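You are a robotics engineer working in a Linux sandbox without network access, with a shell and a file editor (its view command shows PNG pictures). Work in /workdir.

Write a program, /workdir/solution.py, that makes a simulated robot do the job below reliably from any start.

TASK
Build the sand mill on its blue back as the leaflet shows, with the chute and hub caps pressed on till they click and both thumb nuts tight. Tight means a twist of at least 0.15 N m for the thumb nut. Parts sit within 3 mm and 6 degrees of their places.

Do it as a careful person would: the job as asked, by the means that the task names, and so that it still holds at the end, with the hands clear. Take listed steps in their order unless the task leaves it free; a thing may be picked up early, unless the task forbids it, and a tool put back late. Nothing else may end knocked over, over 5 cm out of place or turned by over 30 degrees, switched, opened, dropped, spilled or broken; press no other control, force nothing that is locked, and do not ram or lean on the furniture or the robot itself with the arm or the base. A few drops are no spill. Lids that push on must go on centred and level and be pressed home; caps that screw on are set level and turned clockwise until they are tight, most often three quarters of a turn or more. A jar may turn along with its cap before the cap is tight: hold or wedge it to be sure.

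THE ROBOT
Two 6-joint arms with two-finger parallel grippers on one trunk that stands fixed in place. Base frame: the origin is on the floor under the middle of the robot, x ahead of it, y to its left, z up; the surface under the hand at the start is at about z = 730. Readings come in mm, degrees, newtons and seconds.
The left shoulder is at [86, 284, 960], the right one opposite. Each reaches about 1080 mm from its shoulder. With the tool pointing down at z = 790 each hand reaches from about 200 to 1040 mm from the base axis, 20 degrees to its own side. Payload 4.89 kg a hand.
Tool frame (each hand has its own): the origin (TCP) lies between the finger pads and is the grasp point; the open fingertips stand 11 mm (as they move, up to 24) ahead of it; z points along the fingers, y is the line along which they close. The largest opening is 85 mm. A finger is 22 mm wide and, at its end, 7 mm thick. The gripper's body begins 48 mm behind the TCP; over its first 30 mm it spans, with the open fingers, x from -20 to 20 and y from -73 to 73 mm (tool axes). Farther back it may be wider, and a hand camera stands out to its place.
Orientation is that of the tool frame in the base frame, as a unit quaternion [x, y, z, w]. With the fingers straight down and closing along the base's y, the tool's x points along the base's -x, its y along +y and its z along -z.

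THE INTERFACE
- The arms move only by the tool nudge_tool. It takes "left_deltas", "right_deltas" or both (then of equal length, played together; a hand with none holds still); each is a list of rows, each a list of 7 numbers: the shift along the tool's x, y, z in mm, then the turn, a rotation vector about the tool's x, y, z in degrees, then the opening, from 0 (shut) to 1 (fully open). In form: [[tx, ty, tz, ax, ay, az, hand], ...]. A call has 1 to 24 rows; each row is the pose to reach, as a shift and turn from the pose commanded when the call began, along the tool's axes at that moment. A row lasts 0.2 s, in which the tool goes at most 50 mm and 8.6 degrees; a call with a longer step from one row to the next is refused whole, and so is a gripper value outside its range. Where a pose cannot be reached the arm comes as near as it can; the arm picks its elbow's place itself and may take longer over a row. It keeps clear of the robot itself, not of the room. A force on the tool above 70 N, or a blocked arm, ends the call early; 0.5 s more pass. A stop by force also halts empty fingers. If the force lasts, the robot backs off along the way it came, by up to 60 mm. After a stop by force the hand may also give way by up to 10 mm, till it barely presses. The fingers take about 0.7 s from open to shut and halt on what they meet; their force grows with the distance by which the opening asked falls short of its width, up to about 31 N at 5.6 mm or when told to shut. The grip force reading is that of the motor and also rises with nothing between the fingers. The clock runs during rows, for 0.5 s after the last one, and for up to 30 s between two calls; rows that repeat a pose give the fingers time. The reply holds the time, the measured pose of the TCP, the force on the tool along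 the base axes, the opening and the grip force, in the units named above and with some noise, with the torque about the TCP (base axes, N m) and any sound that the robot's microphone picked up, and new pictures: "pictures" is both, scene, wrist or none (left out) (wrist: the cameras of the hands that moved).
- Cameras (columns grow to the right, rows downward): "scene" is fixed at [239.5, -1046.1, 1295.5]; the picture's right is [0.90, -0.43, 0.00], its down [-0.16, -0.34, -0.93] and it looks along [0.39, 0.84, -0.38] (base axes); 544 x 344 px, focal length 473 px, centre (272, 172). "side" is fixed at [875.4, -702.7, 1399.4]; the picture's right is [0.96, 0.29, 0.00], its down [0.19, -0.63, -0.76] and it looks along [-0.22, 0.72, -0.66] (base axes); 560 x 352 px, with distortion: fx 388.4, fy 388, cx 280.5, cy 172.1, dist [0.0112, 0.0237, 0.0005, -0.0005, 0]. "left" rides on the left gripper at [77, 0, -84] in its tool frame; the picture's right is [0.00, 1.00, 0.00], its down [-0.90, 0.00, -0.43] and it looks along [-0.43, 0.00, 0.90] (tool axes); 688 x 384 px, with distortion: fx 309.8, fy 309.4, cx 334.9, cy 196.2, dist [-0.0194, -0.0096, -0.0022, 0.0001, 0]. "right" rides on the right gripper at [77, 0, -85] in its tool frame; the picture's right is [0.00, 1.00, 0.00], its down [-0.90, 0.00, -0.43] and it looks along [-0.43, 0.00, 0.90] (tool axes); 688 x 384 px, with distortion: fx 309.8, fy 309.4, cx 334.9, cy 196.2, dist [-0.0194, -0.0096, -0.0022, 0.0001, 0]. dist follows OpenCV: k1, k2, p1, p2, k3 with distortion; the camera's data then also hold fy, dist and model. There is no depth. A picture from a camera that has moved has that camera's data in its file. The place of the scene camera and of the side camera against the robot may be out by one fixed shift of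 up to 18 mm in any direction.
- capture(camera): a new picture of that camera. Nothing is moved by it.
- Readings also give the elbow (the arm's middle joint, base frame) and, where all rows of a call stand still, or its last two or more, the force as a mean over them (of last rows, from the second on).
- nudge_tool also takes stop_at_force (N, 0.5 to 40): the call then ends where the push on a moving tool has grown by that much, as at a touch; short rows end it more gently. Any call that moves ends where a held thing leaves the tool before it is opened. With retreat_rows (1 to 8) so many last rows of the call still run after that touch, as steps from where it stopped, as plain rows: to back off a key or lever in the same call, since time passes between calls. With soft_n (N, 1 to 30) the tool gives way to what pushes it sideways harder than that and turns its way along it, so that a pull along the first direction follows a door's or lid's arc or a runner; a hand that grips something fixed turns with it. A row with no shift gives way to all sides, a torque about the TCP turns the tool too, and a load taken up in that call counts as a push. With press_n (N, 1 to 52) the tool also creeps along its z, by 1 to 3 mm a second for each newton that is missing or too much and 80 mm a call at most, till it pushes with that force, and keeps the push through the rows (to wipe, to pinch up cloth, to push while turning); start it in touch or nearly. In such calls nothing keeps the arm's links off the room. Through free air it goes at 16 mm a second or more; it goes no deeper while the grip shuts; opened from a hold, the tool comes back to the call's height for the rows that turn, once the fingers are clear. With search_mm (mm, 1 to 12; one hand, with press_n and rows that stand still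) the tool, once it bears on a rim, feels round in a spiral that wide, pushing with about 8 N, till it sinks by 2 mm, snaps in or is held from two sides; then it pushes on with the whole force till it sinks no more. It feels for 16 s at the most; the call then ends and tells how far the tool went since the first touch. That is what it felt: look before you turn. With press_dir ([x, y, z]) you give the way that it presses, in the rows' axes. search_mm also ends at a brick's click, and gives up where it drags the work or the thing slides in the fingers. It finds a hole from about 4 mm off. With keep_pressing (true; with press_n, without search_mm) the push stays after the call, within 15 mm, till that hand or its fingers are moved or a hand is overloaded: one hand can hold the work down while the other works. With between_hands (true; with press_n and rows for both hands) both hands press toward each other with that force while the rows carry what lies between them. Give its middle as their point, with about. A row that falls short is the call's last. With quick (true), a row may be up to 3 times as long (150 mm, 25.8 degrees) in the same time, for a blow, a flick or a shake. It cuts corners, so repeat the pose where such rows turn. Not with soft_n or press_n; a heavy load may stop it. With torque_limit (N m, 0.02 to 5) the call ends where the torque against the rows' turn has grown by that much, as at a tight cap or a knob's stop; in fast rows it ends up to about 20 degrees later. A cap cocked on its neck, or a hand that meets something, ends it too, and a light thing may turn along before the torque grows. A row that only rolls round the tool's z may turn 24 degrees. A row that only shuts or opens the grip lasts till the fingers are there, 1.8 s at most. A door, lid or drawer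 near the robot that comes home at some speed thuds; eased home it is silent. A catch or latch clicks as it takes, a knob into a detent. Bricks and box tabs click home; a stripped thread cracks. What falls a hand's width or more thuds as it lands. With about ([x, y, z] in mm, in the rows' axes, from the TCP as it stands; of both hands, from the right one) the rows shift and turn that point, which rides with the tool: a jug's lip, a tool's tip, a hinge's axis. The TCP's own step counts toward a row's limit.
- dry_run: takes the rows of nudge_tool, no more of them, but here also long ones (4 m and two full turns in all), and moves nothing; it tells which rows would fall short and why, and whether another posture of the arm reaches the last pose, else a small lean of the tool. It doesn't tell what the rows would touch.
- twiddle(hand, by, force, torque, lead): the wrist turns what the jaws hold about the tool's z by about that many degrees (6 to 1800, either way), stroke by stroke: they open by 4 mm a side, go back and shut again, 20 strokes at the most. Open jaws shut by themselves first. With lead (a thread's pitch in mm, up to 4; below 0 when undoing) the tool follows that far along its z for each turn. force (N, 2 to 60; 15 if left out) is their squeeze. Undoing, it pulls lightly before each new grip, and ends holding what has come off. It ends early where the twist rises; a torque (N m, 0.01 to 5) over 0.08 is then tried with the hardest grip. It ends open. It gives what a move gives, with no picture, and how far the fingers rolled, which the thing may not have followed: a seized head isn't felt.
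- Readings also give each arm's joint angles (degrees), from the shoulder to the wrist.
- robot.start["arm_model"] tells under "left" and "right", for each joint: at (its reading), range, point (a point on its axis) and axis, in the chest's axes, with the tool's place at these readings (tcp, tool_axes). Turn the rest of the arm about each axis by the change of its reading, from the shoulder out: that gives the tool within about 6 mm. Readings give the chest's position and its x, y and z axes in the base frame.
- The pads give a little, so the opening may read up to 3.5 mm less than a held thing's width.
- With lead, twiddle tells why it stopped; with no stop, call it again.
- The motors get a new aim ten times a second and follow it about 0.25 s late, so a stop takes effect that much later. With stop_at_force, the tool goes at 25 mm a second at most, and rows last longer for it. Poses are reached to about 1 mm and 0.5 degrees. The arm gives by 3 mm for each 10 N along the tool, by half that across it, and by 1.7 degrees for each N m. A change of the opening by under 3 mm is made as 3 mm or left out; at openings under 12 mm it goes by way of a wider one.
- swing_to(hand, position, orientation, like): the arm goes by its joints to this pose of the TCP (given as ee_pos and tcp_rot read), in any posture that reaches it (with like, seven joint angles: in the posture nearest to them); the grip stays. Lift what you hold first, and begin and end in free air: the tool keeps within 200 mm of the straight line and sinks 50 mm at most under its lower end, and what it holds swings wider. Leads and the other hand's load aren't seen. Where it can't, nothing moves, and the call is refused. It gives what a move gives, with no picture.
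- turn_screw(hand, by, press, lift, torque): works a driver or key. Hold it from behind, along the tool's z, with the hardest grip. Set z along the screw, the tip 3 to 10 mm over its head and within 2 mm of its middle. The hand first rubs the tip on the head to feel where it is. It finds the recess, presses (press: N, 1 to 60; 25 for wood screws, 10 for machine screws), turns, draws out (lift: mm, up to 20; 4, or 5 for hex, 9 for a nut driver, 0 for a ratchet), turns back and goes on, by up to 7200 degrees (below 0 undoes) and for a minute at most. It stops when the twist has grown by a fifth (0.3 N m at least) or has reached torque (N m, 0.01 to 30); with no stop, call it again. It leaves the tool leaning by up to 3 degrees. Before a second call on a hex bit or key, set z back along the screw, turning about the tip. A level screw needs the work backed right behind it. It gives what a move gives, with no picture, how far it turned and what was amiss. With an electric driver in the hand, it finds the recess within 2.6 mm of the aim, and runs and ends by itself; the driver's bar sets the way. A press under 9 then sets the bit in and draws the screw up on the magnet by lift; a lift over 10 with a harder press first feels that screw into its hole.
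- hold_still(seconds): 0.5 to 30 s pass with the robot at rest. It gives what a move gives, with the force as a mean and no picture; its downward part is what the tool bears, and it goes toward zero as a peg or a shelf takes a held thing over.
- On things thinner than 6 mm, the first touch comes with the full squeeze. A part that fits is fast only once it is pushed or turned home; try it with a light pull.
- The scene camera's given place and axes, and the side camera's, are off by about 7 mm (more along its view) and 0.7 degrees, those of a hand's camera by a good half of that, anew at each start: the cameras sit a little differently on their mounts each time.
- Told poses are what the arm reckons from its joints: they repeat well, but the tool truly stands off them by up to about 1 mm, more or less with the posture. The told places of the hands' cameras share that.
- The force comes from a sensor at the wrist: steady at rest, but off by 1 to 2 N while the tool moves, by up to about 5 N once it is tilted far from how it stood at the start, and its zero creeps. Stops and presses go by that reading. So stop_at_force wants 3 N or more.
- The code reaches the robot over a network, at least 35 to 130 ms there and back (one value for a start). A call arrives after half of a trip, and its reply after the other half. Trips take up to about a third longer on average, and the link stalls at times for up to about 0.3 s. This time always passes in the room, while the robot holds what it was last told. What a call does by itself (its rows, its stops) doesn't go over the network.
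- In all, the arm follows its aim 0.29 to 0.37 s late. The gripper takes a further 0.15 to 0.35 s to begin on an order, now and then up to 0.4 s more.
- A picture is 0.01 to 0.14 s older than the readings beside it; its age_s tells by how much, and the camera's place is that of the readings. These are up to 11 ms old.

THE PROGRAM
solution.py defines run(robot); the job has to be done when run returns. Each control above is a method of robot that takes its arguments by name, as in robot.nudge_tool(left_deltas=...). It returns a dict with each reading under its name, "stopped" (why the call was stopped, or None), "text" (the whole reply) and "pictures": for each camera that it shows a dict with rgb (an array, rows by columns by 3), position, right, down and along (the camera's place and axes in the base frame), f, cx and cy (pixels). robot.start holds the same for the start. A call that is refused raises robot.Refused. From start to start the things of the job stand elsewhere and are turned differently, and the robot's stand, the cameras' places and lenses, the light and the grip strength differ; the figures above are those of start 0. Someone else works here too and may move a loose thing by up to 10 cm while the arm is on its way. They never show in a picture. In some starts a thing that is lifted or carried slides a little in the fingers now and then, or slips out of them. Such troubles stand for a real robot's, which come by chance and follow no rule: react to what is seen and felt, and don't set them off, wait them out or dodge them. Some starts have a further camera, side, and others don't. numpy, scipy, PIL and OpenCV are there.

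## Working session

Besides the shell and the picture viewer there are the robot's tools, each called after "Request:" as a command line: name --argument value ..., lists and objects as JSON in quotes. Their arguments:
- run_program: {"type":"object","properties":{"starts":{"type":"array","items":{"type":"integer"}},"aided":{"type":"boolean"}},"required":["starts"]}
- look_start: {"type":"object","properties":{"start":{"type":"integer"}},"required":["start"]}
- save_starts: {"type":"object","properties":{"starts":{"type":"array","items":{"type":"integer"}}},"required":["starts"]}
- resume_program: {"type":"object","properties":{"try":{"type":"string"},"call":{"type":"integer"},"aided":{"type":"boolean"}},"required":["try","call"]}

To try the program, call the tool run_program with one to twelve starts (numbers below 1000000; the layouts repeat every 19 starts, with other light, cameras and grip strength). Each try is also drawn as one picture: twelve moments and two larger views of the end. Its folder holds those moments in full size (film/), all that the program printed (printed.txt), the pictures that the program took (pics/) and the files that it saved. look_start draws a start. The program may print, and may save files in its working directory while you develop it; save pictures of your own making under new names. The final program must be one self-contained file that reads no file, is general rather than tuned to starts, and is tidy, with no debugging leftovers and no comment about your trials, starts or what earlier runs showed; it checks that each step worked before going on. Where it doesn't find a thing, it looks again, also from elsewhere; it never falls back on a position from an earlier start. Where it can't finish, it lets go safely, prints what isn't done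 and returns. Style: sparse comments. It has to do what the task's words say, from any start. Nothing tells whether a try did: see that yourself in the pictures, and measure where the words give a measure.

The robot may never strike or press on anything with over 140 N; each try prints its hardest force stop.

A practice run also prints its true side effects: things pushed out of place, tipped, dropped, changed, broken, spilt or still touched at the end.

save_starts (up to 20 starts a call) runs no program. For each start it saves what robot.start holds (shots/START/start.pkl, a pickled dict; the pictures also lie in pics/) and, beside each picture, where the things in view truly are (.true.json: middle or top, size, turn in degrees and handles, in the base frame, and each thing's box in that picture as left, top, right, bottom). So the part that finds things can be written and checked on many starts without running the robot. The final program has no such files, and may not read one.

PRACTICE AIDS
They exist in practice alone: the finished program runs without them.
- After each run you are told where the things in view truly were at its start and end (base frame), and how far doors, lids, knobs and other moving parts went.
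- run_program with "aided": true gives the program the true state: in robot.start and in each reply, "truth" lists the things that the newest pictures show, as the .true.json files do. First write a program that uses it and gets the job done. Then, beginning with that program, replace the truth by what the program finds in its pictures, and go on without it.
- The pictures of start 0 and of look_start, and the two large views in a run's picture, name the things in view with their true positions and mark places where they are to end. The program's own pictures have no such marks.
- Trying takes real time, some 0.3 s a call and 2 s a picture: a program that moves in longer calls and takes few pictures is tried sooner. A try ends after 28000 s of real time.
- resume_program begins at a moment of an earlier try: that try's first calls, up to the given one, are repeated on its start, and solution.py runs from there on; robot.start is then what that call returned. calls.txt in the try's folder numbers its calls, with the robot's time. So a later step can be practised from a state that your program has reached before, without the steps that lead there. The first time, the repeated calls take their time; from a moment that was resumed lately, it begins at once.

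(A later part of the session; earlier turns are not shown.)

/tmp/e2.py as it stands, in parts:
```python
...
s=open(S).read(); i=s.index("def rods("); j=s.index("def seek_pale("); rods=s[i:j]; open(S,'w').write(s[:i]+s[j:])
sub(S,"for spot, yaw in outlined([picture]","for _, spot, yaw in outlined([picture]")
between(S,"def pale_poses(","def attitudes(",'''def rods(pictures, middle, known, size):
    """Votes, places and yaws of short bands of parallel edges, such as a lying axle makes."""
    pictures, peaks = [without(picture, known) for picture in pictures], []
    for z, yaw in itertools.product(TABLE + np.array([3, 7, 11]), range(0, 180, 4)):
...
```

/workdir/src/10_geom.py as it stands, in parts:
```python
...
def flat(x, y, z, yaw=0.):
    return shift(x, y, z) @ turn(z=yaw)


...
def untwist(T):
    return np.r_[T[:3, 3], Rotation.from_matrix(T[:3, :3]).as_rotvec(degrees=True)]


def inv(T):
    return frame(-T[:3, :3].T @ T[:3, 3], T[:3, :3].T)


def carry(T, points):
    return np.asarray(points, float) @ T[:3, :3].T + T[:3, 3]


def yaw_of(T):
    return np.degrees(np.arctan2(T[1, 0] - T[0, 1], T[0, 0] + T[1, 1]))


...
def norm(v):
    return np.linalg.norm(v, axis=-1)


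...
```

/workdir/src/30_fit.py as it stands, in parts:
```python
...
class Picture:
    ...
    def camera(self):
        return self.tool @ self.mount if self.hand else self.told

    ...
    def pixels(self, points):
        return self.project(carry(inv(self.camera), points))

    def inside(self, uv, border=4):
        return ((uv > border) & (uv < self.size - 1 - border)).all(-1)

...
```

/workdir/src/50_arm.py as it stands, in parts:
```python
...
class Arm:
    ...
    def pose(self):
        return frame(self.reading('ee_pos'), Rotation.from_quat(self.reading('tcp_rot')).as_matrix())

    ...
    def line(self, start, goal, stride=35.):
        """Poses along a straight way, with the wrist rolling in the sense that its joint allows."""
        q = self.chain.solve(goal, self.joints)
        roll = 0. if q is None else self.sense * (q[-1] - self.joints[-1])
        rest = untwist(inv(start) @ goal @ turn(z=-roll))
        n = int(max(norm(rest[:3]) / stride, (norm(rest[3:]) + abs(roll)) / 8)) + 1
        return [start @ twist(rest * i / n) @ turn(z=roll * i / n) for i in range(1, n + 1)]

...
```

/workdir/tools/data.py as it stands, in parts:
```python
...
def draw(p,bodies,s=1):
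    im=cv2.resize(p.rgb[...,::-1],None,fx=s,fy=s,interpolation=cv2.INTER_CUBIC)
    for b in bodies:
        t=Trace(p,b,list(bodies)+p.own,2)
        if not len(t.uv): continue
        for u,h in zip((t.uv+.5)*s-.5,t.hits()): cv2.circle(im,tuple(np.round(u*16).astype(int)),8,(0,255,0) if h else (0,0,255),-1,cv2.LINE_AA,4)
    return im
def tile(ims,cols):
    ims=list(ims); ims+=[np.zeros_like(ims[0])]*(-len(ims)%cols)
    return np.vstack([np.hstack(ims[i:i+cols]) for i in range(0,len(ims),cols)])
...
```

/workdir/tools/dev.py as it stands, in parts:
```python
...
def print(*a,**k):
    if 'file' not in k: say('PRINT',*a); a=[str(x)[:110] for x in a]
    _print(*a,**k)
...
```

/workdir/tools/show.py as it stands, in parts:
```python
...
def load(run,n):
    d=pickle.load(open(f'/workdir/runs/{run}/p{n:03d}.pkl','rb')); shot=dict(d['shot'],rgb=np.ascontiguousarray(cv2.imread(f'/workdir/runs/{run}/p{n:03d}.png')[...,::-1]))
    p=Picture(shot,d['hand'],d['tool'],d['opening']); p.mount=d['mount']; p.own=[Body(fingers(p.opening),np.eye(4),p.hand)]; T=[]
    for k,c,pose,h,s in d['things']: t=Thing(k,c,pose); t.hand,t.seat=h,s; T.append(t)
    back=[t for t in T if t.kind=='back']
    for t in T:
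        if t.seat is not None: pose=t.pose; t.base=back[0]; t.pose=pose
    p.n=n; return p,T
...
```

```bash
cd /workdir && cat src/20_parts.py; cat tools/show.py
```

```text
# The kit. Each part's frame is at its underside and is turned like the back's when it is built in.

POSTS = [(-31, 88), (-31, -106)]
PINS = [(31, 88), (31, -106)]
BOSSES = [(12, 38), (-14, -14), (12, -66)]
PEG = (-36, 44)
PLATE, BOSS_TOP, PEG_TOP, PIN_TOP, POST_TOP, SLEEVE_TOP, AXLE_TOP = 5, 13, 17, 35, 64, 46, 57
BAR_THICK, COLLAR, TRAY_FLOOR, SOCKET_TOP, SOCKET_PITCH, RAILS = 5.3, 11.6, 4, 11.6, 50, 8
BAR_TOP = SLEEVE_TOP + BAR_THICK
PITCH = 1.
KNOTS = [POSTS[0], *BOSSES, POSTS[1]]


def back_shape():
    corner = np.array([38.35, 107.7]) + 12 * ring(7, -4, 97)
    outline = [(-59.9, -120), (59.9, -120), *corner, *(corner * [-1, 1])[::-1]]
    return Shape([Prism(outline, .8, PLATE), box(-39.6, -32.4, 40.3, 47.5, PLATE, PEG_TOP)]
                 + [cylinder(x, y, 7.6, PLATE, BOSS_TOP, bore=3.05) for x, y in BOSSES]
                 + [cylinder(x, y, 2.85, PLATE, PIN_TOP - 2, 'bs') for x, y in PINS]
                 + [cylinder(x, y, 2.85, PLATE, POST_TOP - 2, 'bs') for x, y in POSTS])


def wheel_shape():
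    solids = [cylinder(0, 0, 25.9, 0, 2.5, bore=3.3), cylinder(0, 0, 6.9, 2.5, 29.7, 't', 3.3)]
    for angle in range(0, 360, 60):
        a, b, c, d = carry(turn(z=angle), [(6, 0, 0), (19.1, 0, 0), (18.5, -.2, 0), (24.3, 4.8, 0)])[:, :2]
        solids += [beam(a, b, 2.3, 2.5, 27.6, 'tb'), beam(c, d, 2.3, 2.5, 27.6)]
    return Shape(solids)


def bar_shape():
    solids = [cylinder(x, y, 11.9, 0, BAR_THICK + .1, bore=3.9) for x, y in POSTS]
    for x, y in BOSSES:
        solids += [cylinder(x, y, 12, 0, BAR_THICK), cylinder(x, y, 6.3, BAR_THICK, COLLAR, bore=3.95)]
    for a, b in zip(KNOTS, KNOTS[1:]):
        solids += [beam(a, b, 14.9, 0, BAR_THICK, 'tb'), beam(a, b, 11.8, BAR_THICK, 10.5, trim=17.2)]
    return Shape(solids)


def tray_outline(radius):
    middles = [(116.5, 126.5), (-116.5, 126.5), (-116.5, -126.5), (116.5, -126.5)]
    return np.vstack([m + radius * ring(3, 90 * i - 22.5, 90 * i + 112.5) for i, m in enumerate(middles)])


SLEEVES = [cylinder(x, 0, 6.9, 0, 40.6, bore=3.5) for x in (-31, 31)]
SHAPES = {
    'back': back_shape(),
    'axle': Shape([cylinder(0, 0, 2.85, 1.1, 50.4, 'bs'), cylinder(0, 0, 1.75, 0, 51.5, 't')], 1),
    'socket': Shape([cylinder(0, 0, 8.8, 0, SOCKET_TOP)]),
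    'stand': Shape([cylinder(0, 0, 8.8, 0, SOCKET_TOP), cylinder(0, 0, 2.85, SOCKET_TOP, 51.5, 'ts')]),
    'tray': Shape([Prism(tray_outline(13), 0, 14, 'tb'), Prism(tray_outline(8.5), 0, 14, '')], 2.5),
    'leaflet': Shape([box(-1, 1, -210, 210, 0, 297)], 6),
    'chute': Shape([box(-7.8, 7.8, -7.8, 7.8, 0, 33.7), beam((5.25, -6.4), (13, -23.7), 2.7, 0, 33.7)], 1.2),
    'wheel': wheel_shape(),
    'hopper': Shape([Prism([(-8, -16), (8, -16), (35.9, 33.9), (-35.9, 33.9)], 0, 40.6),
                     box(-26, 26, -2, 2, 0, 40.6, 'tb'), *SLEEVES]),
    'foot': Shape([box(-55.7, 55.7, -13.9, -9.2, 0, 40.5), *SLEEVES,
                   *[box(x - 3, x + 3, -11, -5, 0, 40.5, 'tb') for x in (-31, 31)]]),
    'bar': bar_shape(),
    'nut': Shape([cylinder(0, 0, 12.1, 5, 14.9, 't', 3), cylinder(0, 0, 12.3, 4, 13, 'bs'),
                  cylinder(0, 0, 8, 0, 4, 'bs', 3)], 1.2),
    'cap': Shape([cylinder(0, 0, 10.9, 0, 10.5), cylinder(0, 0, 8, 0, 7, '', 6.9)], 1.2),
}
PERIOD = {'tray': 180, 'wheel': 60, 'nut': 15, 'cap': 15, 'axle': 15}
# The parts that are the same either way up.
FLIPS = {kind: shift(z=SHAPES[kind].high[2]) @ turn(y=180) for kind in ('axle', 'hopper', 'foot')}
# How to set a tumbled part down, the best way first: upright, aslant so that it tips upright, or on a handier side.
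RESTS = {'axle': [turn(y=90)], 'bar': [turn()], 'chute': [turn(), turn(y=-90), turn(x=-90)],
         'cap': [turn(), turn(y=25), turn(y=90)], 'nut': [turn(), turn(y=20), turn(y=90)],
         'wheel': [turn(y=tilt) @ turn(z=-101.2) for tilt in (0, 30, 98)],
         'hopper': [turn(), turn(x=-90), turn(y=-90)], 'foot': [turn(), turn(x=90), turn(y=60) @ turn(x=90)]}
STEPS = ([('axle', None, shift(*boss, PLATE)) for boss in BOSSES]
         + [('chute', 'pink', shift(*PEG, PLATE))]
         + [('wheel', colour, shift(*boss, BOSS_TOP)) for colour, boss in zip(('red', 'yellow', 'green'), BOSSES)]
         + [('hopper', 'orange', shift(0, POSTS[0][1], PLATE)), ('foot', 'teal', shift(0, POSTS[1][1], PLATE)),
            ('bar', 'white', shift(z=SLEEVE_TOP))]
         + [('nut', 'yellow', shift(*post, BAR_TOP)) for post in POSTS]
         + [('cap', 'purple', shift(*boss, BAR_TOP)) for boss in BOSSES])

# How high over its seat each part first meets what it goes on.
ENTRY = {'axle': BOSS_TOP - PLATE, 'chute': PEG_TOP - PLATE, 'wheel': AXLE_TOP - BOSS_TOP, 'hopper': POST_TOP - PLATE,
         'foot': POST_TOP - PLATE, 'bar': POST_TOP - SLEEVE_TOP, 'nut': POST_TOP - BAR_TOP, 'cap': COLLAR - BAR_THICK}
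# How high over its seat a part may stand once it has gone on, before it is pressed or screwed down.
STANDOFF = {'chute': 4, 'nut': 9, 'cap': 4}
CLICKING = ('chute', 'cap')
# How far a part may sit off its seat: three shifts, three turns.
PLAY = {'axle': (.2, .2, .3, .5, .5, 0), 'chute': (.3, .3, .5, .5, .5, 1), 'hopper': (.4, .4, .3, .3, .3, .5),
        'foot': (.4, .4, .3, .3, .3, .5), 'bar': (.6, .6, 1, .3, 2, .4), 'nut': (.3, .3, 2, 0, 0, 0),
        'cap': (.7, .7, 1, 0, 0, 0)}


class Thing(Body):
    """`home` is where it was taken from, `grip` its likely pose in the hand, `seat` its pose on the back.

    A `tumbled` part does not stand upright on a floor; a `perched` one has to be set down before it is built in."""

    def __init__(self, kind, colour, pose=np.eye(4)):
        super().__init__(SHAPES[kind], pose)
        self.kind, self.colour = kind, colour
        self.home = self.grip = self.seat = self.goal = self.hold = self.taker = None
        self.tumbled = self.perched = False


# The hand.

DOWN = turn(y=180)


def fingertip(opening):
    """How far the fingertips stand ahead of the TCP."""
    return np.sqrt(57.15 ** 2 - (opening / 2 - 5.4) ** 2) - 32.3


def fingers(opening):
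    tip, solids = fingertip(opening), []
    for half, inner, outer, start, end in ((11.2, 0, 7.5, 0, 38), (9, 7, 14, 9, 45), (13, 0, 16, 37, 60),
                                           (18, 10, 32, 43, 80)):
        for side in (1, -1):
            y = sorted((side * (opening / 2 + inner), side * (opening / 2 + outer)))
            solids.append(box(-half, half, *y, tip - end, tip - start, ''))
    return Shape(solids, 20)


@functools.lru_cache(None)
def whole_hand(opening):
    return Shape(fingers(opening).solids + [box(-20, 20, -73, 73, -78, -48, ''), box(-45, 45, -45, 45, -240, -78, ''),
                                            box(45, 105, -25, 25, -115, -58, '')], 20)


# The hand's corners, and a ring that takes in the wrist however it is rolled.
HAND = np.vstack([whole_hand(30).corners, at_height(160 * ring(8), -242)])


class Hold:
    """How a part is gripped: its width, the opening to come with, and places (x, y, z, yaw) for the fingertips."""

    def __init__(self, width, opening, places):
        self.width, self.opening, self.places = width, opening, places
        self.least = max(width - 4, width / 3)


@functools.lru_cache(None)
def grips(kind):
    """The tool's poses on a part, each with a cost for lying off the best place."""
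    hold, found = HOLDS[kind], []
    leans, shorts = (0, 10, -10, 20, -20, 30, -30, 45, -45, 60, -60), (0,) if kind == 'cap' else (0, 2)
    for place, lean, aside, short in itertools.product(hold.places, leans, (0, 4, -4), shorts):
        pose = flat(*place) @ shift(z=5) @ turn(y=lean) @ DOWN @ shift(aside, 0, 5 - short - fingertip(hold.width))
        if whole_hand(hold.opening).gap(carry(inv(pose), SHAPES[kind].skin[::3])).min() > 1:
            found.append((abs(aside) + 2 * short, pose))
    return found


def round_places(x, y, z, step=15, first=0):
    return [(x, y, z, yaw) for yaw in np.arange(first, first + 360, step)]


def rib_places():
    for a, b in np.array([KNOTS[1:3], KNOTS[2:4]]):
        yield from round_places(*(a + b) / 2, 0, 180, bearing(b - a))


HOLDS = {
    'back': Hold(15.5, 32, round_places(*BOSSES[1], PLATE + 1.5, 30)),
    'axle': Hold(6, 22, round_places(0, 0, 30)),
    'chute': Hold(16, 30, round_places(0, 4, 16, 180, 90)),
    'wheel': Hold(51, 63, round_places(0, 0, 12, 60, 101.2)),
    'hopper': Hold(76, 85, round_places(0, 0, 20, 180, 90)),
    'foot': Hold(4.8, 20, round_places(0, -11.55, 22, 180)),
    'bar': Hold(14.8, 30, list(rib_places())),
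    'nut': Hold(25.5, 38, round_places(0, 0, 3)),
    'cap': Hold(21.6, 31, round_places(0, 0, 4.7)),
}


def across(width, x, y, yaw, heights):
    return Hold(width, min(width + 12, 85), [flat(x, y, z, yaw) for z in heights])


def endwise(height, *spots):
    return Hold(height, height + 12, [shift(x, y, height / 2) @ turn(x=90) for x, y in spots])


# Holds for tumbled parts. Their places are frames that have to lie between the pads, which shut along y.
SPARE_HOLDS = {
    'axle': [across(6, 0, 0, 0, (26, 36, 46))],
    'chute': [endwise(33.7, (0, -6), (6, 0), (-6, 0))]
    + [across(*hold, (5, 17, 29)) for hold in ((16, 0, 2, 90), (16, -3, 0, 0), (32, 5, -8.2, 0), (2.7, 11, -19, 114))],
    'wheel': [across(51, 0, 0, 101.2, (8, 20))],
    'hopper': [endwise(40.6, (0, 0), (22, 10)), across(76, 0, 0, 90, (6, 20, 34))],
    'foot': [endwise(40.6, (0, -11.5))]
    + [across(*hold, (6, 20, 34)) for hold in ((76, 0, 0, 90), (13.8, 31, 0, 90), (4.8, 0, -11.55, 0))],
    'bar': [across(14.8, x, y, yaw, (3,)) for x, y, _, yaw in HOLDS['bar'].places[::2]],
    'nut': [across(25.5, 0, 0, 0, (9,))],
    'cap': [across(21.6, 0, 0, 0, (4.5,))],
}
# show.py run scale cols n n n ... -> v/s.png with the believed edges drawn
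exec(open('/workdir/tools/data.py').read()) if 'pics_of' not in globals() else None
def load(run,n):
    d=pickle.load(open(f'/workdir/runs/{run}/p{n:03d}.pkl','rb')); shot=dict(d['shot'],rgb=np.ascontiguousarray(cv2.imread(f'/workdir/runs/{run}/p{n:03d}.png')[...,::-1]))
    p=Picture(shot,d['hand'],d['tool'],d['opening']); p.mount=d['mount']; p.own=[Body(fingers(p.opening),np.eye(4),p.hand)]; T=[]
    for k,c,pose,h,s in d['things']: t=Thing(k,c,pose); t.hand,t.seat=h,s; T.append(t)
    back=[t for t in T if t.kind=='back']
    for t in T:
        if t.seat is not None: pose=t.pose; t.base=back[0]; t.pose=pose
    p.n=n; return p,T
if __name__=='__main__' and sys.argv[0].endswith('show.py'):
    run,s,cols=sys.argv[1],float(sys.argv[2]),int(sys.argv[3]); ims=[]
    for n in sys.argv[4:]:
        p,T=load(run,int(n.rstrip('r'))); im=draw(p,[] if n.endswith('r') else [t for t in T if t.kind!='tray' and t.hand in(None,p.hand)],s)
        cv2.putText(im,n,(5,20),0,.7,(0,255,255),2); ims.append(im)
    cv2.imwrite('/workdir/v/s.png',tile(ims,cols))
```

```bash
cd /workdir && cat src/60_bench.py src/70_plan.py
```

```text
# What is known of the table and the things on it.

class Bench:
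    """`origin` is where the back lay at first; its x points away from the robot."""

    def __init__(self, back):
        self.back, self.things, self.lost, self.views = back, [back], [], []
        self.origin = flat(*back.pose[:3, 3], bearing(back.centre))

    def loose(self, kind, colour=None):
        return [t for t in self.things
                if t.kind == kind and colour in (None, t.colour) and not t.base and not t.hand]

    def supply(self, kind, colour):
        return self.loose(kind, colour) + self.loose('stand') * (kind == 'axle')

    def built(self, kind):
        return [t for t in self.things if t.kind == kind and t.base]

    @property
    def movable(self):
        return [t for t in self.things if t.kind in HOLDS and t is not self.back and not t.base and not t.hand]

    @property
    def scenery(self):
        return [t for t in self.things if t.kind != 'tray']

    def floor(self, point):
        for thing in [self.back] + self.loose('tray'):
            if thing.shape.solids[0].gap(at_height(carry(inv(thing.pose), [point])[:, :2], 2))[0] < 0:
                return TABLE + (PLATE if thing is self.back else TRAY_FLOOR)
        return TABLE

    def floors(self, kind, point):
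        """The heights at which a part may lie there; the cross bar has rails on its tray."""
        floor = self.floor(point)
        return [floor + RAILS] * (kind == 'bar' and floor == TABLE + TRAY_FLOOR) + [floor]

    def seat(self, part, seat):
        part.base, part.local, part.seat = self.back, seat, seat
        self.things += [part] * (part not in self.things)
        self.lost = [t for t in self.lost if t is not part]

    def fit_mill(self, pictures, free, steps=NEAR):
        """Fits the back together with the parts on it; returns the traces."""
        for part in self.things:
            if part.base:
                part.local = part.seat
                if part.kind in PLAY and part not in free:
                    free = {**free, part: freedom(PLAY[part.kind], shift(POSTS[0][0] * (part.kind == 'bar')))}
        traces = refine(pictures, free, self.scenery, steps)
        traces['mill'] = [t for body in free for t in traces[body] if not body.hand]
        return traces

    def skins(self, skip=None):
        return np.vstack([carry(t.pose, t.shape.skin) for t in self.things if t is not skip and not t.hand])

    def room(self, tool, opening, skins):
        """How far the hand at that pose stays from the things and, counted threefold, from the floor."""
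        hand = whole_hand(opening)
        points = carry(inv(tool), skins)
        points = points[((points > hand.low - 10) & (points < hand.high + 10)).all(1)]
        corners = carry(tool, hand.corners)
        lowest = corners[corners[:, 2].argmin()]
        return min(hand.gap(points).min(initial=10), 3 * (lowest[2] - self.floor(lowest)))

    def tray_place(self, side):
        """Where the tray on that side lies, ahead and aside."""
        places = [carry(inv(self.origin), tray.centre)[:2] for tray in self.loose('tray')]
        return next((place for place in places if place[1] * side > 0), (0, 290 * side))

    def leaflet_gap(self, points):
        behind = box(0, 200, -210, 210, 0, 297)
        return min([behind.gap(carry(inv(t.pose), points)).min() for t in self.loose('leaflet')] + [np.inf])

    def admits(self, arm, tool):
        """Whether the arm's wrist stays over the place of work, and clear of the table and what is on it."""
        balls = arm.bulk(tool)
        balls = balls[(balls[:, 3] > 0) & (abs(norm(balls[:, :3] - tool[:3, 3]) - 265) < 65), :3]
        ahead, aside, height = carry(inv(self.origin), balls).T
        if (aside.min() - LINK < self.tray_place(-1)[1] - 325 or aside.max() + LINK > self.tray_place(1)[1] + 325
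                or ahead.max() + LINK > 300 or height.min() < LINK + 15 or self.leaflet_gap(balls) < LINK + 10):
            return False
        return all(t.shape.gap(carry(inv(t.pose), balls)).min() > LINK + 5 for t in self.things if not t.hand
                   and height.min() < LINK + 70 and norm(balls - t.centre).min() < LINK + t.shape.size + 5)

    def missing(self):
        """The kinds and colours of parts that are neither built in nor known to lie somewhere."""
        known = [('axle' if t.kind == 'stand' else t.kind, t.colour) for t in self.things]
        wanted = [step[:2] for step in STEPS]
        return [part for part in dict.fromkeys(wanted) if known.count(part) < wanted.count(part)]

    def forget(self, thing):
        self.things = [t for t in self.things if t is not thing]

    def lose(self, thing):
        """Forgets a thing; a part is noted, to be looked for where it was last."""
        self.forget(thing)
        if thing.kind != 'tray':
            self.lost.append(Thing('axle', None, thing.pose) if thing.kind == 'stand' else thing)

    def judge(self, part):
        """Works out how a part that was found again rests, and sets it flat on its floor if it nearly is."""
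        kind, floors = part.kind, self.floors(part.kind, part.centre)
        if kind in FLIPS and part.pose[2, 2] < 0:
            part.pose = part.pose @ FLIPS[kind]
        if PERIOD.get(kind) == 15:
            part.pose = part.pose @ turn(z=bearing(part.pose[2]))
        floor = min(floors, key=lambda floor: abs(floor - part.pose[2, 3]))
        part.tumbled = bool(tilt_of(part.pose) > 3.5 or abs(part.pose[2, 3] - floor) > 3 or kind == 'axle')
        part.perched = part.tumbled and kind != 'bar'
        if not part.tumbled:
            part.pose = resting(part.shape, np.eye(4), [*part.centre[:2], floor], yaw_of(part.pose))
        elif kind == 'axle':
            ends, gap = carry(part.pose, [(0, 0, 0), part.shape.high * UP]), part.centre[2] - floor - 3
            part.perched = abs(gap) > 3.5 or any(self.floor(end) != floor for end in ends)
            part.pose = shift(z=-min(gap, 0) if part.perched else -gap) @ part.pose

    def add(self, found, least, most):
        for score, thing in found:
            same = [t for t in self.things if (t.kind, t.colour) == (thing.kind, thing.colour)]
            taken = any(norm(t.centre - thing.centre) < .75 * max(t.shape.size, thing.shape.size)
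                        for t in self.things if t.colour == thing.colour and not t.hand)
            if score > least and len(same) < most and not taken:
                self.things.append(thing)

    def in_view(self, picture, thing):
        eye, points = picture.camera[:3, 3], carry(thing.pose, thing.shape.skin[::5])
        clear = picture.inside(picture.pixels(points))
        if clear.mean() < .7 or norm(thing.centre - eye) > 400 + thing.shape.size:
            return False
        for other in self.scenery:
            if other is not thing and not other.hand and thing.kind != 'tray':
                clear &= ~other.shape.hides(carry(inv(other.pose), points), carry(inv(other.pose), eye), 0)
        _, shown, whole, _, _ = overlap(picture, thing)
        return clear.mean() > .7 and shown > .5 * whole > 60

    def check(self, pictures):
        """Follows loose things that have shifted a little, and forgets those that are gone."""
        for thing in list(self.things):
            if not thing.colour or thing.base or thing.hand or thing.kind in ('back', 'leaflet'):
                continue
            showing, before = [p for p in pictures if self.in_view(p, thing)], thing.pose
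            if not showing or likeness(showing, thing) > (.8 if thing.kind == 'tray' else .55):
                continue
            if best_pose(showing, thing, [before], self.scenery) < SURE:
                edges = best_fit(showing, thing, [before], level(thing), self.scenery)
                thing.pose = before
                if likeness(showing, thing) < (.6 if thing.kind == 'tray' else .2) and edges < .65:
                    self.lose(thing)
            if thing.kind == 'tray' and (thing not in self.things or norm(before - thing.pose)[:2].max() > 6):
                for stand in self.loose('stand') + self.loose('socket'):
                    if norm(stand.pose[:2, 3] - before[:2, 3]) < thing.shape.size:
                        self.forget(stand)

    def shows(self, picture, part):
        """Fits a loose part to a close picture; returns whether it is there."""
        if part.kind == 'stand':
            poses = [shift(x, y) @ part.pose for x, y in itertools.product((0, -3, 3), repeat=2)]
            best_fit([picture], part, poses, level(part, 1.5), self.scenery)
            trace = Trace(picture, part, self.scenery + picture.own, 2)
            upper = trace.points[:, 2] > SOCKET_TOP + 1
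            socket, axle = (trace.hits()[among].sum() / max(among.sum(), 12) for among in (~upper, upper))
            if socket > .6 and axle < .3:
                self.things.append(Thing('socket', None, part.pose))
            return socket + axle > 1.1 and axle >= .3
        free = level(part, 3, *((1, 2) if part.kind == 'bar' else (0, 0)))
        edges = best_fit([picture], part, [part.pose], free, self.scenery, WIDE[1:])
        return edges > .75 or edges > .45 and merit(part, likeness([picture], part), edges) > SURE - .1

    def take_stock(self, pictures):
        if not pictures:
            return
        self.check(pictures)
        middle = self.origin[:3, 3]
        if not self.loose('leaflet') and pictures[0] in self.views:
            leaflet = Thing('leaflet', 'grey')
            poses = [self.origin @ flat(far, aside, 0, yaw) @ turn(y=27) for far in range(90, 300, 18)
                     for aside in range(-150, 151, 50) for yaw in range(-32, 33, 8)]
            self.add([(best_pose(self.views, leaflet, poses, [self.back]), leaflet)], .9, 1)
        if len(self.loose('tray')) < 2:
            self.add(seek_pale(pictures, 'tray', 'grey', lambda point: [TABLE], self.scenery, middle), 1, 2)
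        for kind, colour in self.missing():
            count = [step[:2] for step in STEPS].count((kind, colour))
            known = pictures, kind, colour, functools.partial(self.floors, kind), self.scenery
            if colour and not any((t.kind, t.colour) == (kind, colour) for t in self.lost):
                self.add(seek_pale(*known, middle) if kind == 'bar' else seek(*known), SURE, count)
            for tray in self.loose('tray') * (kind == 'axle'):
                stands = count - sum(t.kind == kind for t in self.things)
                self.add(seek_stands(pictures, tray, self.scenery), .125, stands)

    def open_ground(self, cell=5):
        """A function that tells how far points on the table are from its edge, and from the nearest tray."""
        corner = self.back.pose[:2, 3] - 450
        xy = corner + cell * np.stack(np.meshgrid(*[np.arange(900 // cell)] * 2, indexing='ij'), -1)
        points = at_height(xy.reshape(-1, 2), TABLE)
        wood, other = np.zeros((2, *xy.shape[:2]))
        for picture in self.views:
            seen = carry(inv(picture.camera), points).reshape(*xy.shape[:2], 3)
            uv = picture.project(seen)
            valid = picture.inside(uv) & (seen[..., 2] > 50)
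            shown, open_view = (picture.sample(m.astype(np.float32), uv) * valid for m in colours(picture, 'wood'))
            wood, other = wood + shown, other + open_view - shown
        table, taken = (wood > .5) & (wood > 2 * other), np.zeros(wood.shape, bool)
        for thing in self.things:
            if not thing.hand and not thing.base and thing.kind != 'leaflet':
                low, high = thing.shape.low, thing.shape.high
                local = carry(inv(thing.pose), at_height(points[:, :2], thing.centre[2]))
                gap = (abs(local - (low + high) / 2) - (high - low) / 2).max(1).reshape(wood.shape)
                table |= gap < 12
                taken |= (gap < cell / 2) & (thing.kind == 'tray')
        table = cv2.morphologyEx(table.astype(np.uint8), cv2.MORPH_CLOSE, np.ones((5, 5)))
        fields = np.stack([cell * cv2.distanceTransform(m.astype(np.uint8), cv2.DIST_L2, 5) for m in (table, ~taken)])

        def gaps(points):
            index = np.clip(np.round((points[..., :2] - corner) / cell).astype(int), 0, len(table) - 1)
            return fields[:, index[..., 0], index[..., 1]]
        return gaps


# Planning.

DROP = 6  # how high over the floor a tumbled part may be when the fingers touch down


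def overhead(tool, load):
    """The pose raised so far that the load (points in the tool frame) passes over everything."""
    return shift(z=max(0, OVERHEAD - carry(tool, load)[:, 2].min())) @ tool


def awkwardness(arm, tool):
    heading = wrap(yaw_of(tool @ inv(DOWN)) - arm.facing(tool[:3, 3]))
    return tilt_of(tool @ DOWN) / 6 + abs(heading) / 70


def cheapest(choices, extra, bound=np.inf):
    """The least total of a known cost and a further one, which is worked out only where it can matter."""
    best = bound, None
    for cost, choice in sorted(choices, key=lambda c: c[0]):
        if cost >= best[0]:
            break
        more, result = extra(choice, best[0] - cost)
        if cost + more < best[0]:
            best = cost + more, result
    return best


def way_in(tool):
    """The steepest way up in the plane of the fingers, for each mm of height."""
    way = UP - tool[:3, 1] * tool[2, 1]
    return way / way[2]


def usual_grips(part):
    """For a part that stands upright: costs, the hand's poses, its grips and their hold."""
    hold = HOLDS[part.kind]
    tip = shift(z=fingertip(hold.width))
    for askew in (0, 6, -6)[:1 if part.kind in PERIOD else 3]:
        swing = tip @ turn(x=askew) @ inv(tip)
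        for cost, grip in grips(part.kind):
            tool = part.pose @ grip @ swing
            if tool[2, 2] < -.65 and abs(tool[2, 1]) < .2:
                yield cost + abs(askew), tool, grip, hold


def spare_grips(bench, part, goal):
    """Likewise for a tumbled part, with the fingertips over the floor both where it lies and at the goal."""
    clearance = .3 if part.kind == 'axle' else 1.
    floors = [bench.floor(carry(pose, part.shape.centre)) + clearance for pose in (part.pose, goal)]
    poses = spun(part.pose, part.kind, PERIOD.get(part.kind))
    poses += [pose @ FLIPS[part.kind] for pose in poses if part.kind in FLIPS]
    for pose, hold, side in itertools.product(poses, SPARE_HOLDS[part.kind], (0, 180)):
        tips = np.vstack([s.corners for opening in (hold.width, hold.opening) for s in whole_hand(opening).solids[:2]])
        for pivot in (place @ turn(z=side) for place in hold.places):
            up = (pose @ pivot)[2, :3]
            if abs(up[1]) > .55 or abs((goal @ pivot)[2, 1]) > .1:
                continue
            for lean, aside in itertools.product(range(-60, 61, 10), range(-9, 10, 3)):
                grip = pivot @ turn(y=bearing(up[::-2]) + lean) @ DOWN @ shift(aside, 0, 5 - fingertip(hold.width))
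                if (goal @ grip)[2, 2] > -.3:
                    continue
                short = max(0, *((carry(tool, tips)[:, 2].min() - floor) / tool[2, 2]
                                 for tool, floor in zip((pose @ grip, goal @ grip), floors)))
                margin, grip = min(5 - short, 11 - abs(aside)), grip @ shift(z=-short)
                if margin > 1.4:
                    yield 20 / margin + 20 * abs(up[1]), pose @ grip, grip, hold


def gets_round(bench, part, tool, hold, skins):
    """Whether the open fingers can come down round a tumbled part, and then shut on nothing but its hold."""
    own = carry(part.pose, part.shape.skin)
    return (whole_hand(hold.width + 2).gap(carry(inv(tool), own)).min() > 0 and
            all(bench.room(shift(*height * way_in(tool)) @ tool, hold.opening, np.r_[own, skins]) > .8
                for height in (0, 8, 16, 28)))


def plan_grip(bench, arm, part, goals, bound):
    """The cost, and the hand's pose for taking the part, its grip and hold, and the goal that suits that grip."""
    skins, known = bench.skins(part), {}
    skins = skins[np.min([norm(skins - pose[:3, 3]) for pose in [part.pose] + goals[::6]], 0) < 330]

    def tightness(tool, grip, hold, bound):
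        key = hold, *np.round(10 * tool[:3] + .01).flat
        if key not in known:
            room = bench.room(tool, hold.opening, skins)
            known[key] = [25 / min(room, 7) - 25 / 7 if room > .8 else np.inf, None]
        cost, reached = known[key]
        if cost < bound and reached is None:
            load = np.vstack([HAND, carry(inv(grip), part.shape.corners)])
            reached = known[key][1] = (arm.reaches(tool) and (tool[2, 2] < -.82 or bench.admits(arm, tool))
                                       and arm.reaches(overhead(tool, load)))
        return cost if reached else np.inf

    def placing(grip, hold, bound):
        tools = [(goal, goal @ grip) for goal in goals]
        return cheapest([(awkwardness(arm, tool), (goal, tool)) for goal, tool in tools
                         if part.tumbled or tool[2, 2] < -.45],
                        lambda choice, left: (tightness(choice[1], grip, hold, 3 * left) / 3, choice[0]), bound)

    def taking(choice, bound):
        tool, grip, hold = choice
        cost = tightness(tool, grip, hold, bound)
        if cost >= bound or part.tumbled and not gets_round(bench, part, tool, hold, skins):
            return np.inf, None
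        more, goal = placing(grip, hold, bound - cost)
        return np.inf if goal is None else cost + more, (*choice, goal)

    choices = spare_grips(bench, part, goals[0]) if part.tumbled else usual_grips(part)
    return cheapest([(cost + awkwardness(arm, choice[0]), choice) for cost, *choice in choices], taking, bound)


def plan_rest(bench, arm, nut, busy):
    """Poses in which the shut fingertips bear on the nut, clear of the other arm's bulk; the best first."""
    top, skins, found = carry(nut.pose, nut.shape.high * UP), bench.skins(nut), []
    skins = skins[norm(skins - top) > 20]
    tips = [(x, y, fingertip(0)) for x in (-11, 11) for y in (-7.5, 7.5)]
    for lean, aside, heading in itertools.product((15, 30, 45, 60), range(-75, 76, 25), (0, 90, -90, 150, -150)):
        tool = turn(z=arm.facing(top) + aside) @ turn(y=-lean) @ turn(z=heading) @ DOWN
        corners = carry(tool, tips)
        tool[:3, 3] = top - corners[corners[:, 2] < corners[:, 2].min() + 1].mean(0)
        if arm.reaches(tool) and arm.reaches(overhead(tool, arm.load)) and bench.room(tool, 0, skins) > 4:
            balls = arm.bulk(tool)
            gap = (norm(balls[:, None, :3] - busy[:, :3]) - balls[:, 3:] - busy[:, 3]).min()
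            if gap > 25:
                found.append((lean / 10 + abs(heading) / 200 - min(gap, 80) / 5, tool))
    return [tool for _, tool in sorted(found, key=lambda f: f[0])]


def spun(pose, kind, step=15):
    """The pose, and for a round part all its turns."""
    return [pose @ turn(z=yaw) for yaw in range(0, 360, step if kind in PERIOD else 360)]


def spread_out(poses, points):
    """Points of the back at each of the poses (x, y, yaw)."""
    c, s = np.cos(np.radians(poses[:, 2:])), np.sin(np.radians(poses[:, 2:]))
    x, y = np.array(points, float)[:, :2].T
    return np.stack([poses[:, :1] + c * x - s * y, poses[:, 1:2] + s * x + c * y], -1)


def strain(bench, arms, poses):
    """How far beyond easy reach the seats lie, for the arms that get at their parts; a nut takes both arms."""
    total, nuts = np.zeros(len(poses)), []
    for kind, colour, seat in STEPS:
        seats = spread_out(poses, [carry(seat, HOLDS[kind].places[0][:3])])[:, 0]
        worst = np.zeros(len(poses))
        for part in bench.supply(kind, colour):
            nearest = min(arm.distance(part.centre) for arm in arms)
            able = [arm for arm in arms if arm.distance(part.centre) <= max(nearest, 880)]
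            worst = np.maximum(worst, np.min([arm.distance(seats) for arm in able], 0) - 875)
        total += worst * (.15 if kind in ('axle', 'wheel', 'cap') else .5)
        if kind == 'nut':
            nuts.append([arm.distance(seats) for arm in arms])
    nuts = np.array(nuts)
    turning, holding = 3 * np.maximum(nuts - 870, 0), np.clip(nuts[::-1, ::-1] - 1020, 0, 150) / 2
    return total + (turning + holding).min(1).sum(0)


def plan_site(bench, arms):
    """The poses through which to slide the back so that the arms reach all its seats, and the parts in its way."""
    here = np.r_[bench.back.pose[:2, 3], yaw_of(bench.back.pose)]
    moves = np.array(list(itertools.product(range(-240, 241, 12), range(-180, 181, 12), range(-110, 111, 10))))
    gaps, plate = bench.open_ground(), bench.back.shape.solids[0]
    outline = np.vstack([plate.outline, plate.rim(16)[0]])
    parts = [t for t in bench.movable if bench.floor(t.centre) == TABLE]
    edge, trays = gaps(spread_out(here[None], outline)).min(-1)[:, 0]

    def sliding(move, bound):
        poses = here + np.linspace(0, 1, 25)[1:, None] * move
        last = gaps(spread_out(poses[-1:], outline)).min(-1)[:, 0]
        cost = 1.5 * max(0, 35 - last[0]) + max(0, 30 - last[1])
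        if last.min() < 12 or cost > bound:
            return np.inf, None
        swept = spread_out(poses, outline)
        if (gaps(swept).min((1, 2)) < [min(edge, 10), min(trays, 12)]).any():
            return np.inf, None
        blocking = [t for t in parts if norm(swept - t.centre[:2]).min() < t.shape.size + 10]
        return cost + 30 * len(blocking), ([flat(x, y, TABLE, yaw) for x, y, yaw in poses], blocking)

    staying = strain(bench, arms, here[None])[0] + 3 * max(0, 25 - edge)
    costs = strain(bench, arms, here + moves) + 8 + norm(moves[:, :2]) / 25 + abs(moves[:, 2]) / 12
    return cheapest(zip(costs, moves), sliding, staying)[1] or ([], [])


def free_spots(bench, part, arm, avoid, rest=np.eye(4)):
    """Poses where the part would rest that way up, clear of all else and of those points, handy for that arm."""
    skins, gaps, spots = cKDTree(np.vstack([bench.skins(part), avoid])[:, :2]), bench.open_ground(), []
    turned = [resting(part.shape, rest, (0, 0, DROP * part.tumbled), yaw) for yaw in range(0, 360, 30)]
    if rest[2, 2] < .5:  # a part on its side is taken from the top's end, which has to face the arm
        turned = [pose for pose in turned if abs(wrap(bearing(-pose[:2, 2]) - arm.facing(part.centre))) < 62]
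    outlines = np.array([carry(pose, part.shape.skin[::7]) for pose in turned])
    for x, y in itertools.product(range(-420, 421, 30), repeat=2):
        spot = bench.back.pose[:3, 3] + [x, y, 0]
        spot[2] = bench.floor(spot)
        if not 350 < arm.distance(spot) < 860 or skins.query(spot[:2])[0] < 10 or spot[2] == TABLE + PLATE:
            continue
        rooms = skins.query((spot + outlines)[..., :2])[0].min(1)
        if spot[2] == TABLE:
            rooms = np.minimum(rooms, gaps(spot + outlines)[0].min(1) - 15) - 5
        spots += [(norm(spot - part.centre) / 40 - min(room, 30 + 20 * part.tumbled), shift(*spot) @ pose)
                  for room, pose in zip(rooms, turned) if room > 8 and norm(spot - part.centre) > 40]
    return [pose for _, pose in sorted(spots, key=lambda s: s[0])[:60]]
```

```bash
cd /workdir && cat > /tmp/s2.py <<'E'
exec(open('/workdir/tools/data.py').read()); __name__='x'; exec(open('/workdir/tools/show.py').read())
ims=[]
for run,n in (('025_start205',92),('025_start205',93),('025_start89',125),('025_start89',126)):
    p,T=load(run,n); ims.append(draw(p,[t for t in T if t.hand in(None,p.hand)],1.2))
    print(run,n,[(t.pose[:3,3].round(1),round(yaw_of(t.pose),1)) for t in T if t.kind=='tray'])
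cv2.imwrite('/workdir/v/s.png',tile(ims,2))
E
python3 /tmp/s2.py; grep -h -o "[a-z]*_tray\[[^ ]*" runs/025_start205/truth.txt | sort | uniq -c;  grep -h -o "[a-z]*_tray\[[^ ]*" runs/025_start89/truth.txt | sort | uniq -c
```

```text
025_start205 92 [(array([766.9, 267.8, 730. ]), np.float64(89.7)), (array([ 774.3, -331.2,  730. ]), np.float64(78.8))]
025_start205 93 [(array([766.9, 267.8, 730. ]), np.float64(89.7)), (array([ 774.3, -331.2,  730. ]), np.float64(78.8))]
025_start89 125 [(array([ 866.5, -316. ,  730. ]), np.float64(90.3)), (array([883. , 262.5, 730. ]), np.float64(85.7))]
025_start89 126 [(array([ 866.5, -316. ,  730. ]), np.float64(90.3)), (array([883. , 262.5, 730. ]), np.float64(85.7))]
```

View /workdir/v/s.png

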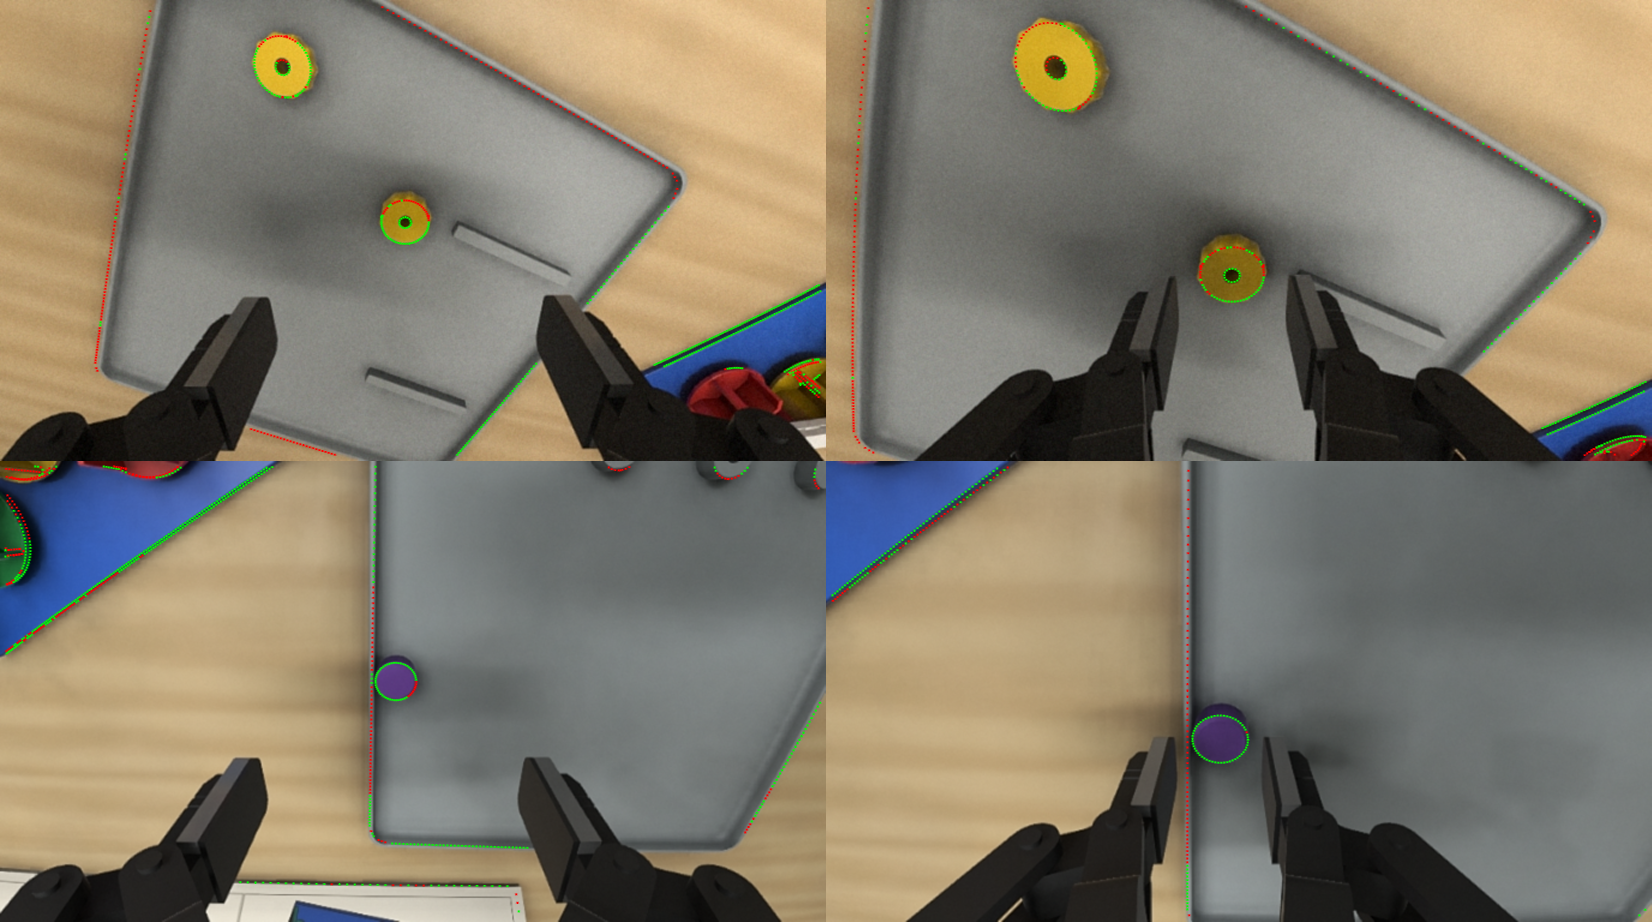

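```bash
cd /workdir && sed -n 1,400p src/10_geom.py | grep -n "^def \|^class \|    def " | tr '\n' ';' | sed 's/[0-9]*: *def //g' | cut -c1-2500; echo; grep -n "^def \|^class \|    def " src/30_fit.py src/35_find.py | sed 's/.*def //' | tr '\n' ';'; cat tools/ed.py; cat tools/data.py | head -30
```

```text
frame(p=(0, 0, 0), R=np.eye(3)):;turn(x=0., y=0., z=0.):;shift(x=0., y=0., z=0.):;flat(x, y, z, yaw=0.):;twist(v):;untwist(T):;inv(T):;carry(T, points):;yaw_of(T):;tilt_of(T):;bearing(v):;wrap(angle, period=360.):;norm(v):;unit(v):;ring(n, start=0., end=360.):;at_height(xy, z):;87:class Prism:;__init__(self, outline, z0, z1, edges='tbs', radius=None, bore=None):;gap(self, points):;blocks(self, points, eye, margin):;rim(self, spacing):;skin(self, spacing):;cylinder(x, y, r, z0, z1, edges='tbs', bore=None):;box(x0, x1, y0, y1, z0, z1, edges='tbs'):;beam(a, b, width, z0, z1, edges='tbs', trim=0.):;148:class Shape:;__init__(self, solids, spacing=1.5):;gap(self, points):;edges(self, eye):;hides(self, points, eye, margin):;211:class Body:;__init__(self, shape, pose, hand=None):;pose(self):;pose(self, pose):;centre(self):;

src/30_fit.py:4:class Picture:;__init__(self, shot, hand=None, tool=None, opening=None):;camera(self):;sees(self, body):;project(self, points):;pixels(self, points):;inside(self, uv, border=4):;on_level(self, uv, z):;sample(self, image, uv):;src/30_fit.py:54:class Trace:;__init__(self, picture, body, others, reach):;mark_crowded(self):;search(self, along, reach):;misses(self, scale):;equations(self, scale):;hits(self):;freedom(spread, about=np.eye(4)):;refine(pictures, free, scenery=(), steps=NEAR, mount=None):;support(traces, least=12):;silhouette(picture, bodies, solids=slice(None)):;colour_masks(picture):;colours(picture, colour):;overlap(picture, thing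):;likeness(pictures, thing, strict=False):;climb(pictures, thing, ways, rounds=3):;slides(thing):;spin(pose, amount):;level(thing, spread=3., rise=0., tilt=0.):;patches(picture, colour):;resting(shape, rest, spot, yaw):;merit(thing, colour, edges):;best_pose(pictures, thing, poses, scenery, keep=3):;score(pose):;distinct(found):;in_the_open(spot, picture, scenery):;seek(pictures, kind, colour, floors, scenery, rests=(np.eye(4),)):;edge_field(picture, xy, z):;grid(size):;apart(peaks, most):;outlined(pictures, shape, height, floor, middle, cell=2., size=512):;seek_pale(pictures, kind, colour, floors, scenery, middle):;seek_stands(pictures, tray, scenery):;best_fit(pictures, thing, poses, free, scenery, steps=NEAR):;strays(picture, kind, colour, known):;without(picture, known):;rods(pictures, middle, known, size):;bar_poses(pictures, spot, known, size):;hints(pictures, kind, colour, spot, known):;attitudes(kind):;coloured_poses(pictures, thing, spot, known):;score(pose):;locate(pictures, kind, colour, spot, known):;def sub(f,a,b,n=1):
    s=open(f).read(); assert s.count(a)>=1,(f,a); open(f,'w').write(s.replace(a,b) if n==0 else s.replace(a,b,n))
def between(f,a,b,new):
    s=open(f).read(); i=s.index(a); j=s.index(b,i) if b else len(s); open(f,'w').write(s[:i]+new+s[j:])
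G,P,F,S,A,B,L,J=['/workdir/src/'+n+'.py' for n in '10_geom 20_parts 30_fit 35_find 50_arm 60_bench 70_plan 80_job'.split()]
import sys,pickle,json,glob; sys.path.insert(0,'/workdir'); sys.path.insert(0,'/workdir/tools')
import numpy as np, cv2
np.set_printoptions(suppress=True,linewidth=220,precision=2)
src=''.join(open(f).read() for f in sorted(glob.glob('/workdir/src/*.py')))
exec(compile(src,'src','exec'))
OFF={'sand mill back':('back',0,0),'cross bar':('bar',10,9),'sand chute':('chute',-3.3,8.2),'sand hopper':('hopper',0,-9),'mill foot':('foot',0,3.5),'thumb nut':('nut',0,0),'hub cap':('cap',0,0),'steel axle':('axle',0,0),'wheel':('wheel',0,0)}
def true_bodies(T):
    out=[]
    for t in T:
        k=OFF.get(t['name'],OFF['wheel'] if 'paddle' in t['name'] else None)
        if k:
            b=Body(SHAPES[k[0]],flat(*t['centre'][:2],t['foot_top_z'][0]+(k[0]=='bar'),t['yaw'])@shift(k[1],k[2])); b.kind=k[0]; b.name=t['name']
            b.label=t['name'].split()[0] if k[0]=='wheel' else k[0]; out.append(b)
    return out
def things(s):
    out=[]
    for f in glob.glob(f'/workdir/shots/{s%19}/pics/*.true.json'):
        for t in json.load(open(f))['things']:
            if not any(t['name']==u['name'] and norm(np.subtract(t['centre'],u['centre']))<3 for u in out): out.append(t)
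    return out
def pics_of(replies):
    out=[]; mounts={}
    for o in replies:
        for h,shot in (o.get('pictures') or {}).items():
            if h in HANDS:
                tool=frame(o[h+'_ee_pos'],Rotation.from_quat(o[h+'_tcp_rot']).as_matrix())
                p=Picture(shot,h,tool,o[h+'_gripper_width']); p.mount=mounts.setdefault(h,inv(tool)@p.told)
                p.own=[Body(fingers(p.opening),np.eye(4),h)]
            else: p=Picture(shot)
            p.name=h; out.append(p)
```

```bash
cd /workdir && cat > /tmp/s3.py <<'E'
exec(open('/workdir/tools/data.py').read()); __name__='x'; exec(open('/workdir/tools/show.py').read())
# rectified views of the right tray in the frame of the bar's first pose
ims=[]
for run in ('025_start205','025_start89','025_start78','025_start206','024_start98','024_start90'):
    files=sorted(glob.glob(f'/workdir/runs/{run}/p*.pkl')); bar=None; best=None
    for f in files:
        d=pickle.load(open(f,'rb')); b=[t for t in d['things'] if t[0]=='bar']
        if b and b[0][3] is None and b[0][4] is None: bar=b[0][2]
        if b and b[0][4] is not None:
            n=int(f[-7:-4]); p,T=load(run,n); uv=p.pixels(carry(bar,[(0,-60,0),(0,40,0)]))
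            if p.inside(uv,40).all():
                dist=norm(p.camera[:3,3]-bar[:3,3])
                if best is None or dist<best[0]: best=dist,p,T
    if not best: print(run,'none'); continue
    _,p,T=best; tray=min([t for t in T if t.kind=='tray'],key=lambda t:norm(t.centre-bar[:3,3]))
    print(run,p.n,'bar in tray',untwist(inv(tray.pose)@bar).round(1))
    X,Y=np.meshgrid(np.arange(-60,60,.333),np.arange(-100,80,.333)); pts=carry(flat(*bar[:2,3],742,yaw_of(bar)),np.c_[X.ravel(),Y.ravel(),0*X.ravel()])
    uv=p.pixels(pts).reshape(*X.shape,2).astype(np.float32); im=cv2.remap(np.ascontiguousarray(p.rgb[...,::-1]),uv[...,0],uv[...,1],1)
    for x in range(-60,60,20): cv2.line(im,((x+60)*3,0),((x+60)*3,8),(0,0,255)); cv2.putText(im,str(x),((x+60)*3,20),0,.35,(0,0,255))
    for y in range(-100,80,10): cv2.line(im,(0,(y+100)*3),(8,(y+100)*3),(0,0,255)); cv2.putText(im,str(y),(10,(y+100)*3+4),0,.35,(0,0,255))
    ims.append(im)
cv2.imwrite('/workdir/v/s.png',tile(ims,len(ims)))
E
python3 /tmp/s3.py
```

```text
025_start205 98 bar in tray [ 64.8  -6.9  13.    2.1   0.3 179.9]
025_start89 99 bar in tray [ 65.  -10.7  13.2   2.5   0.2 179.8]
025_start78 109 bar in tray [ 64.1  -8.6  13.    2.    0.4 179.9]
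025_start206 97 bar in tray [  65.5   -7.9   12.7   -2.4   -0.4 -179.7]
024_start98 80 bar in tray [  63.    -6.4   12.9   -2.1    0.1 -180. ]
024_start90 92 bar in tray [  61.3   -9.    12.9   -2.3   -0.4 -180. ]
```

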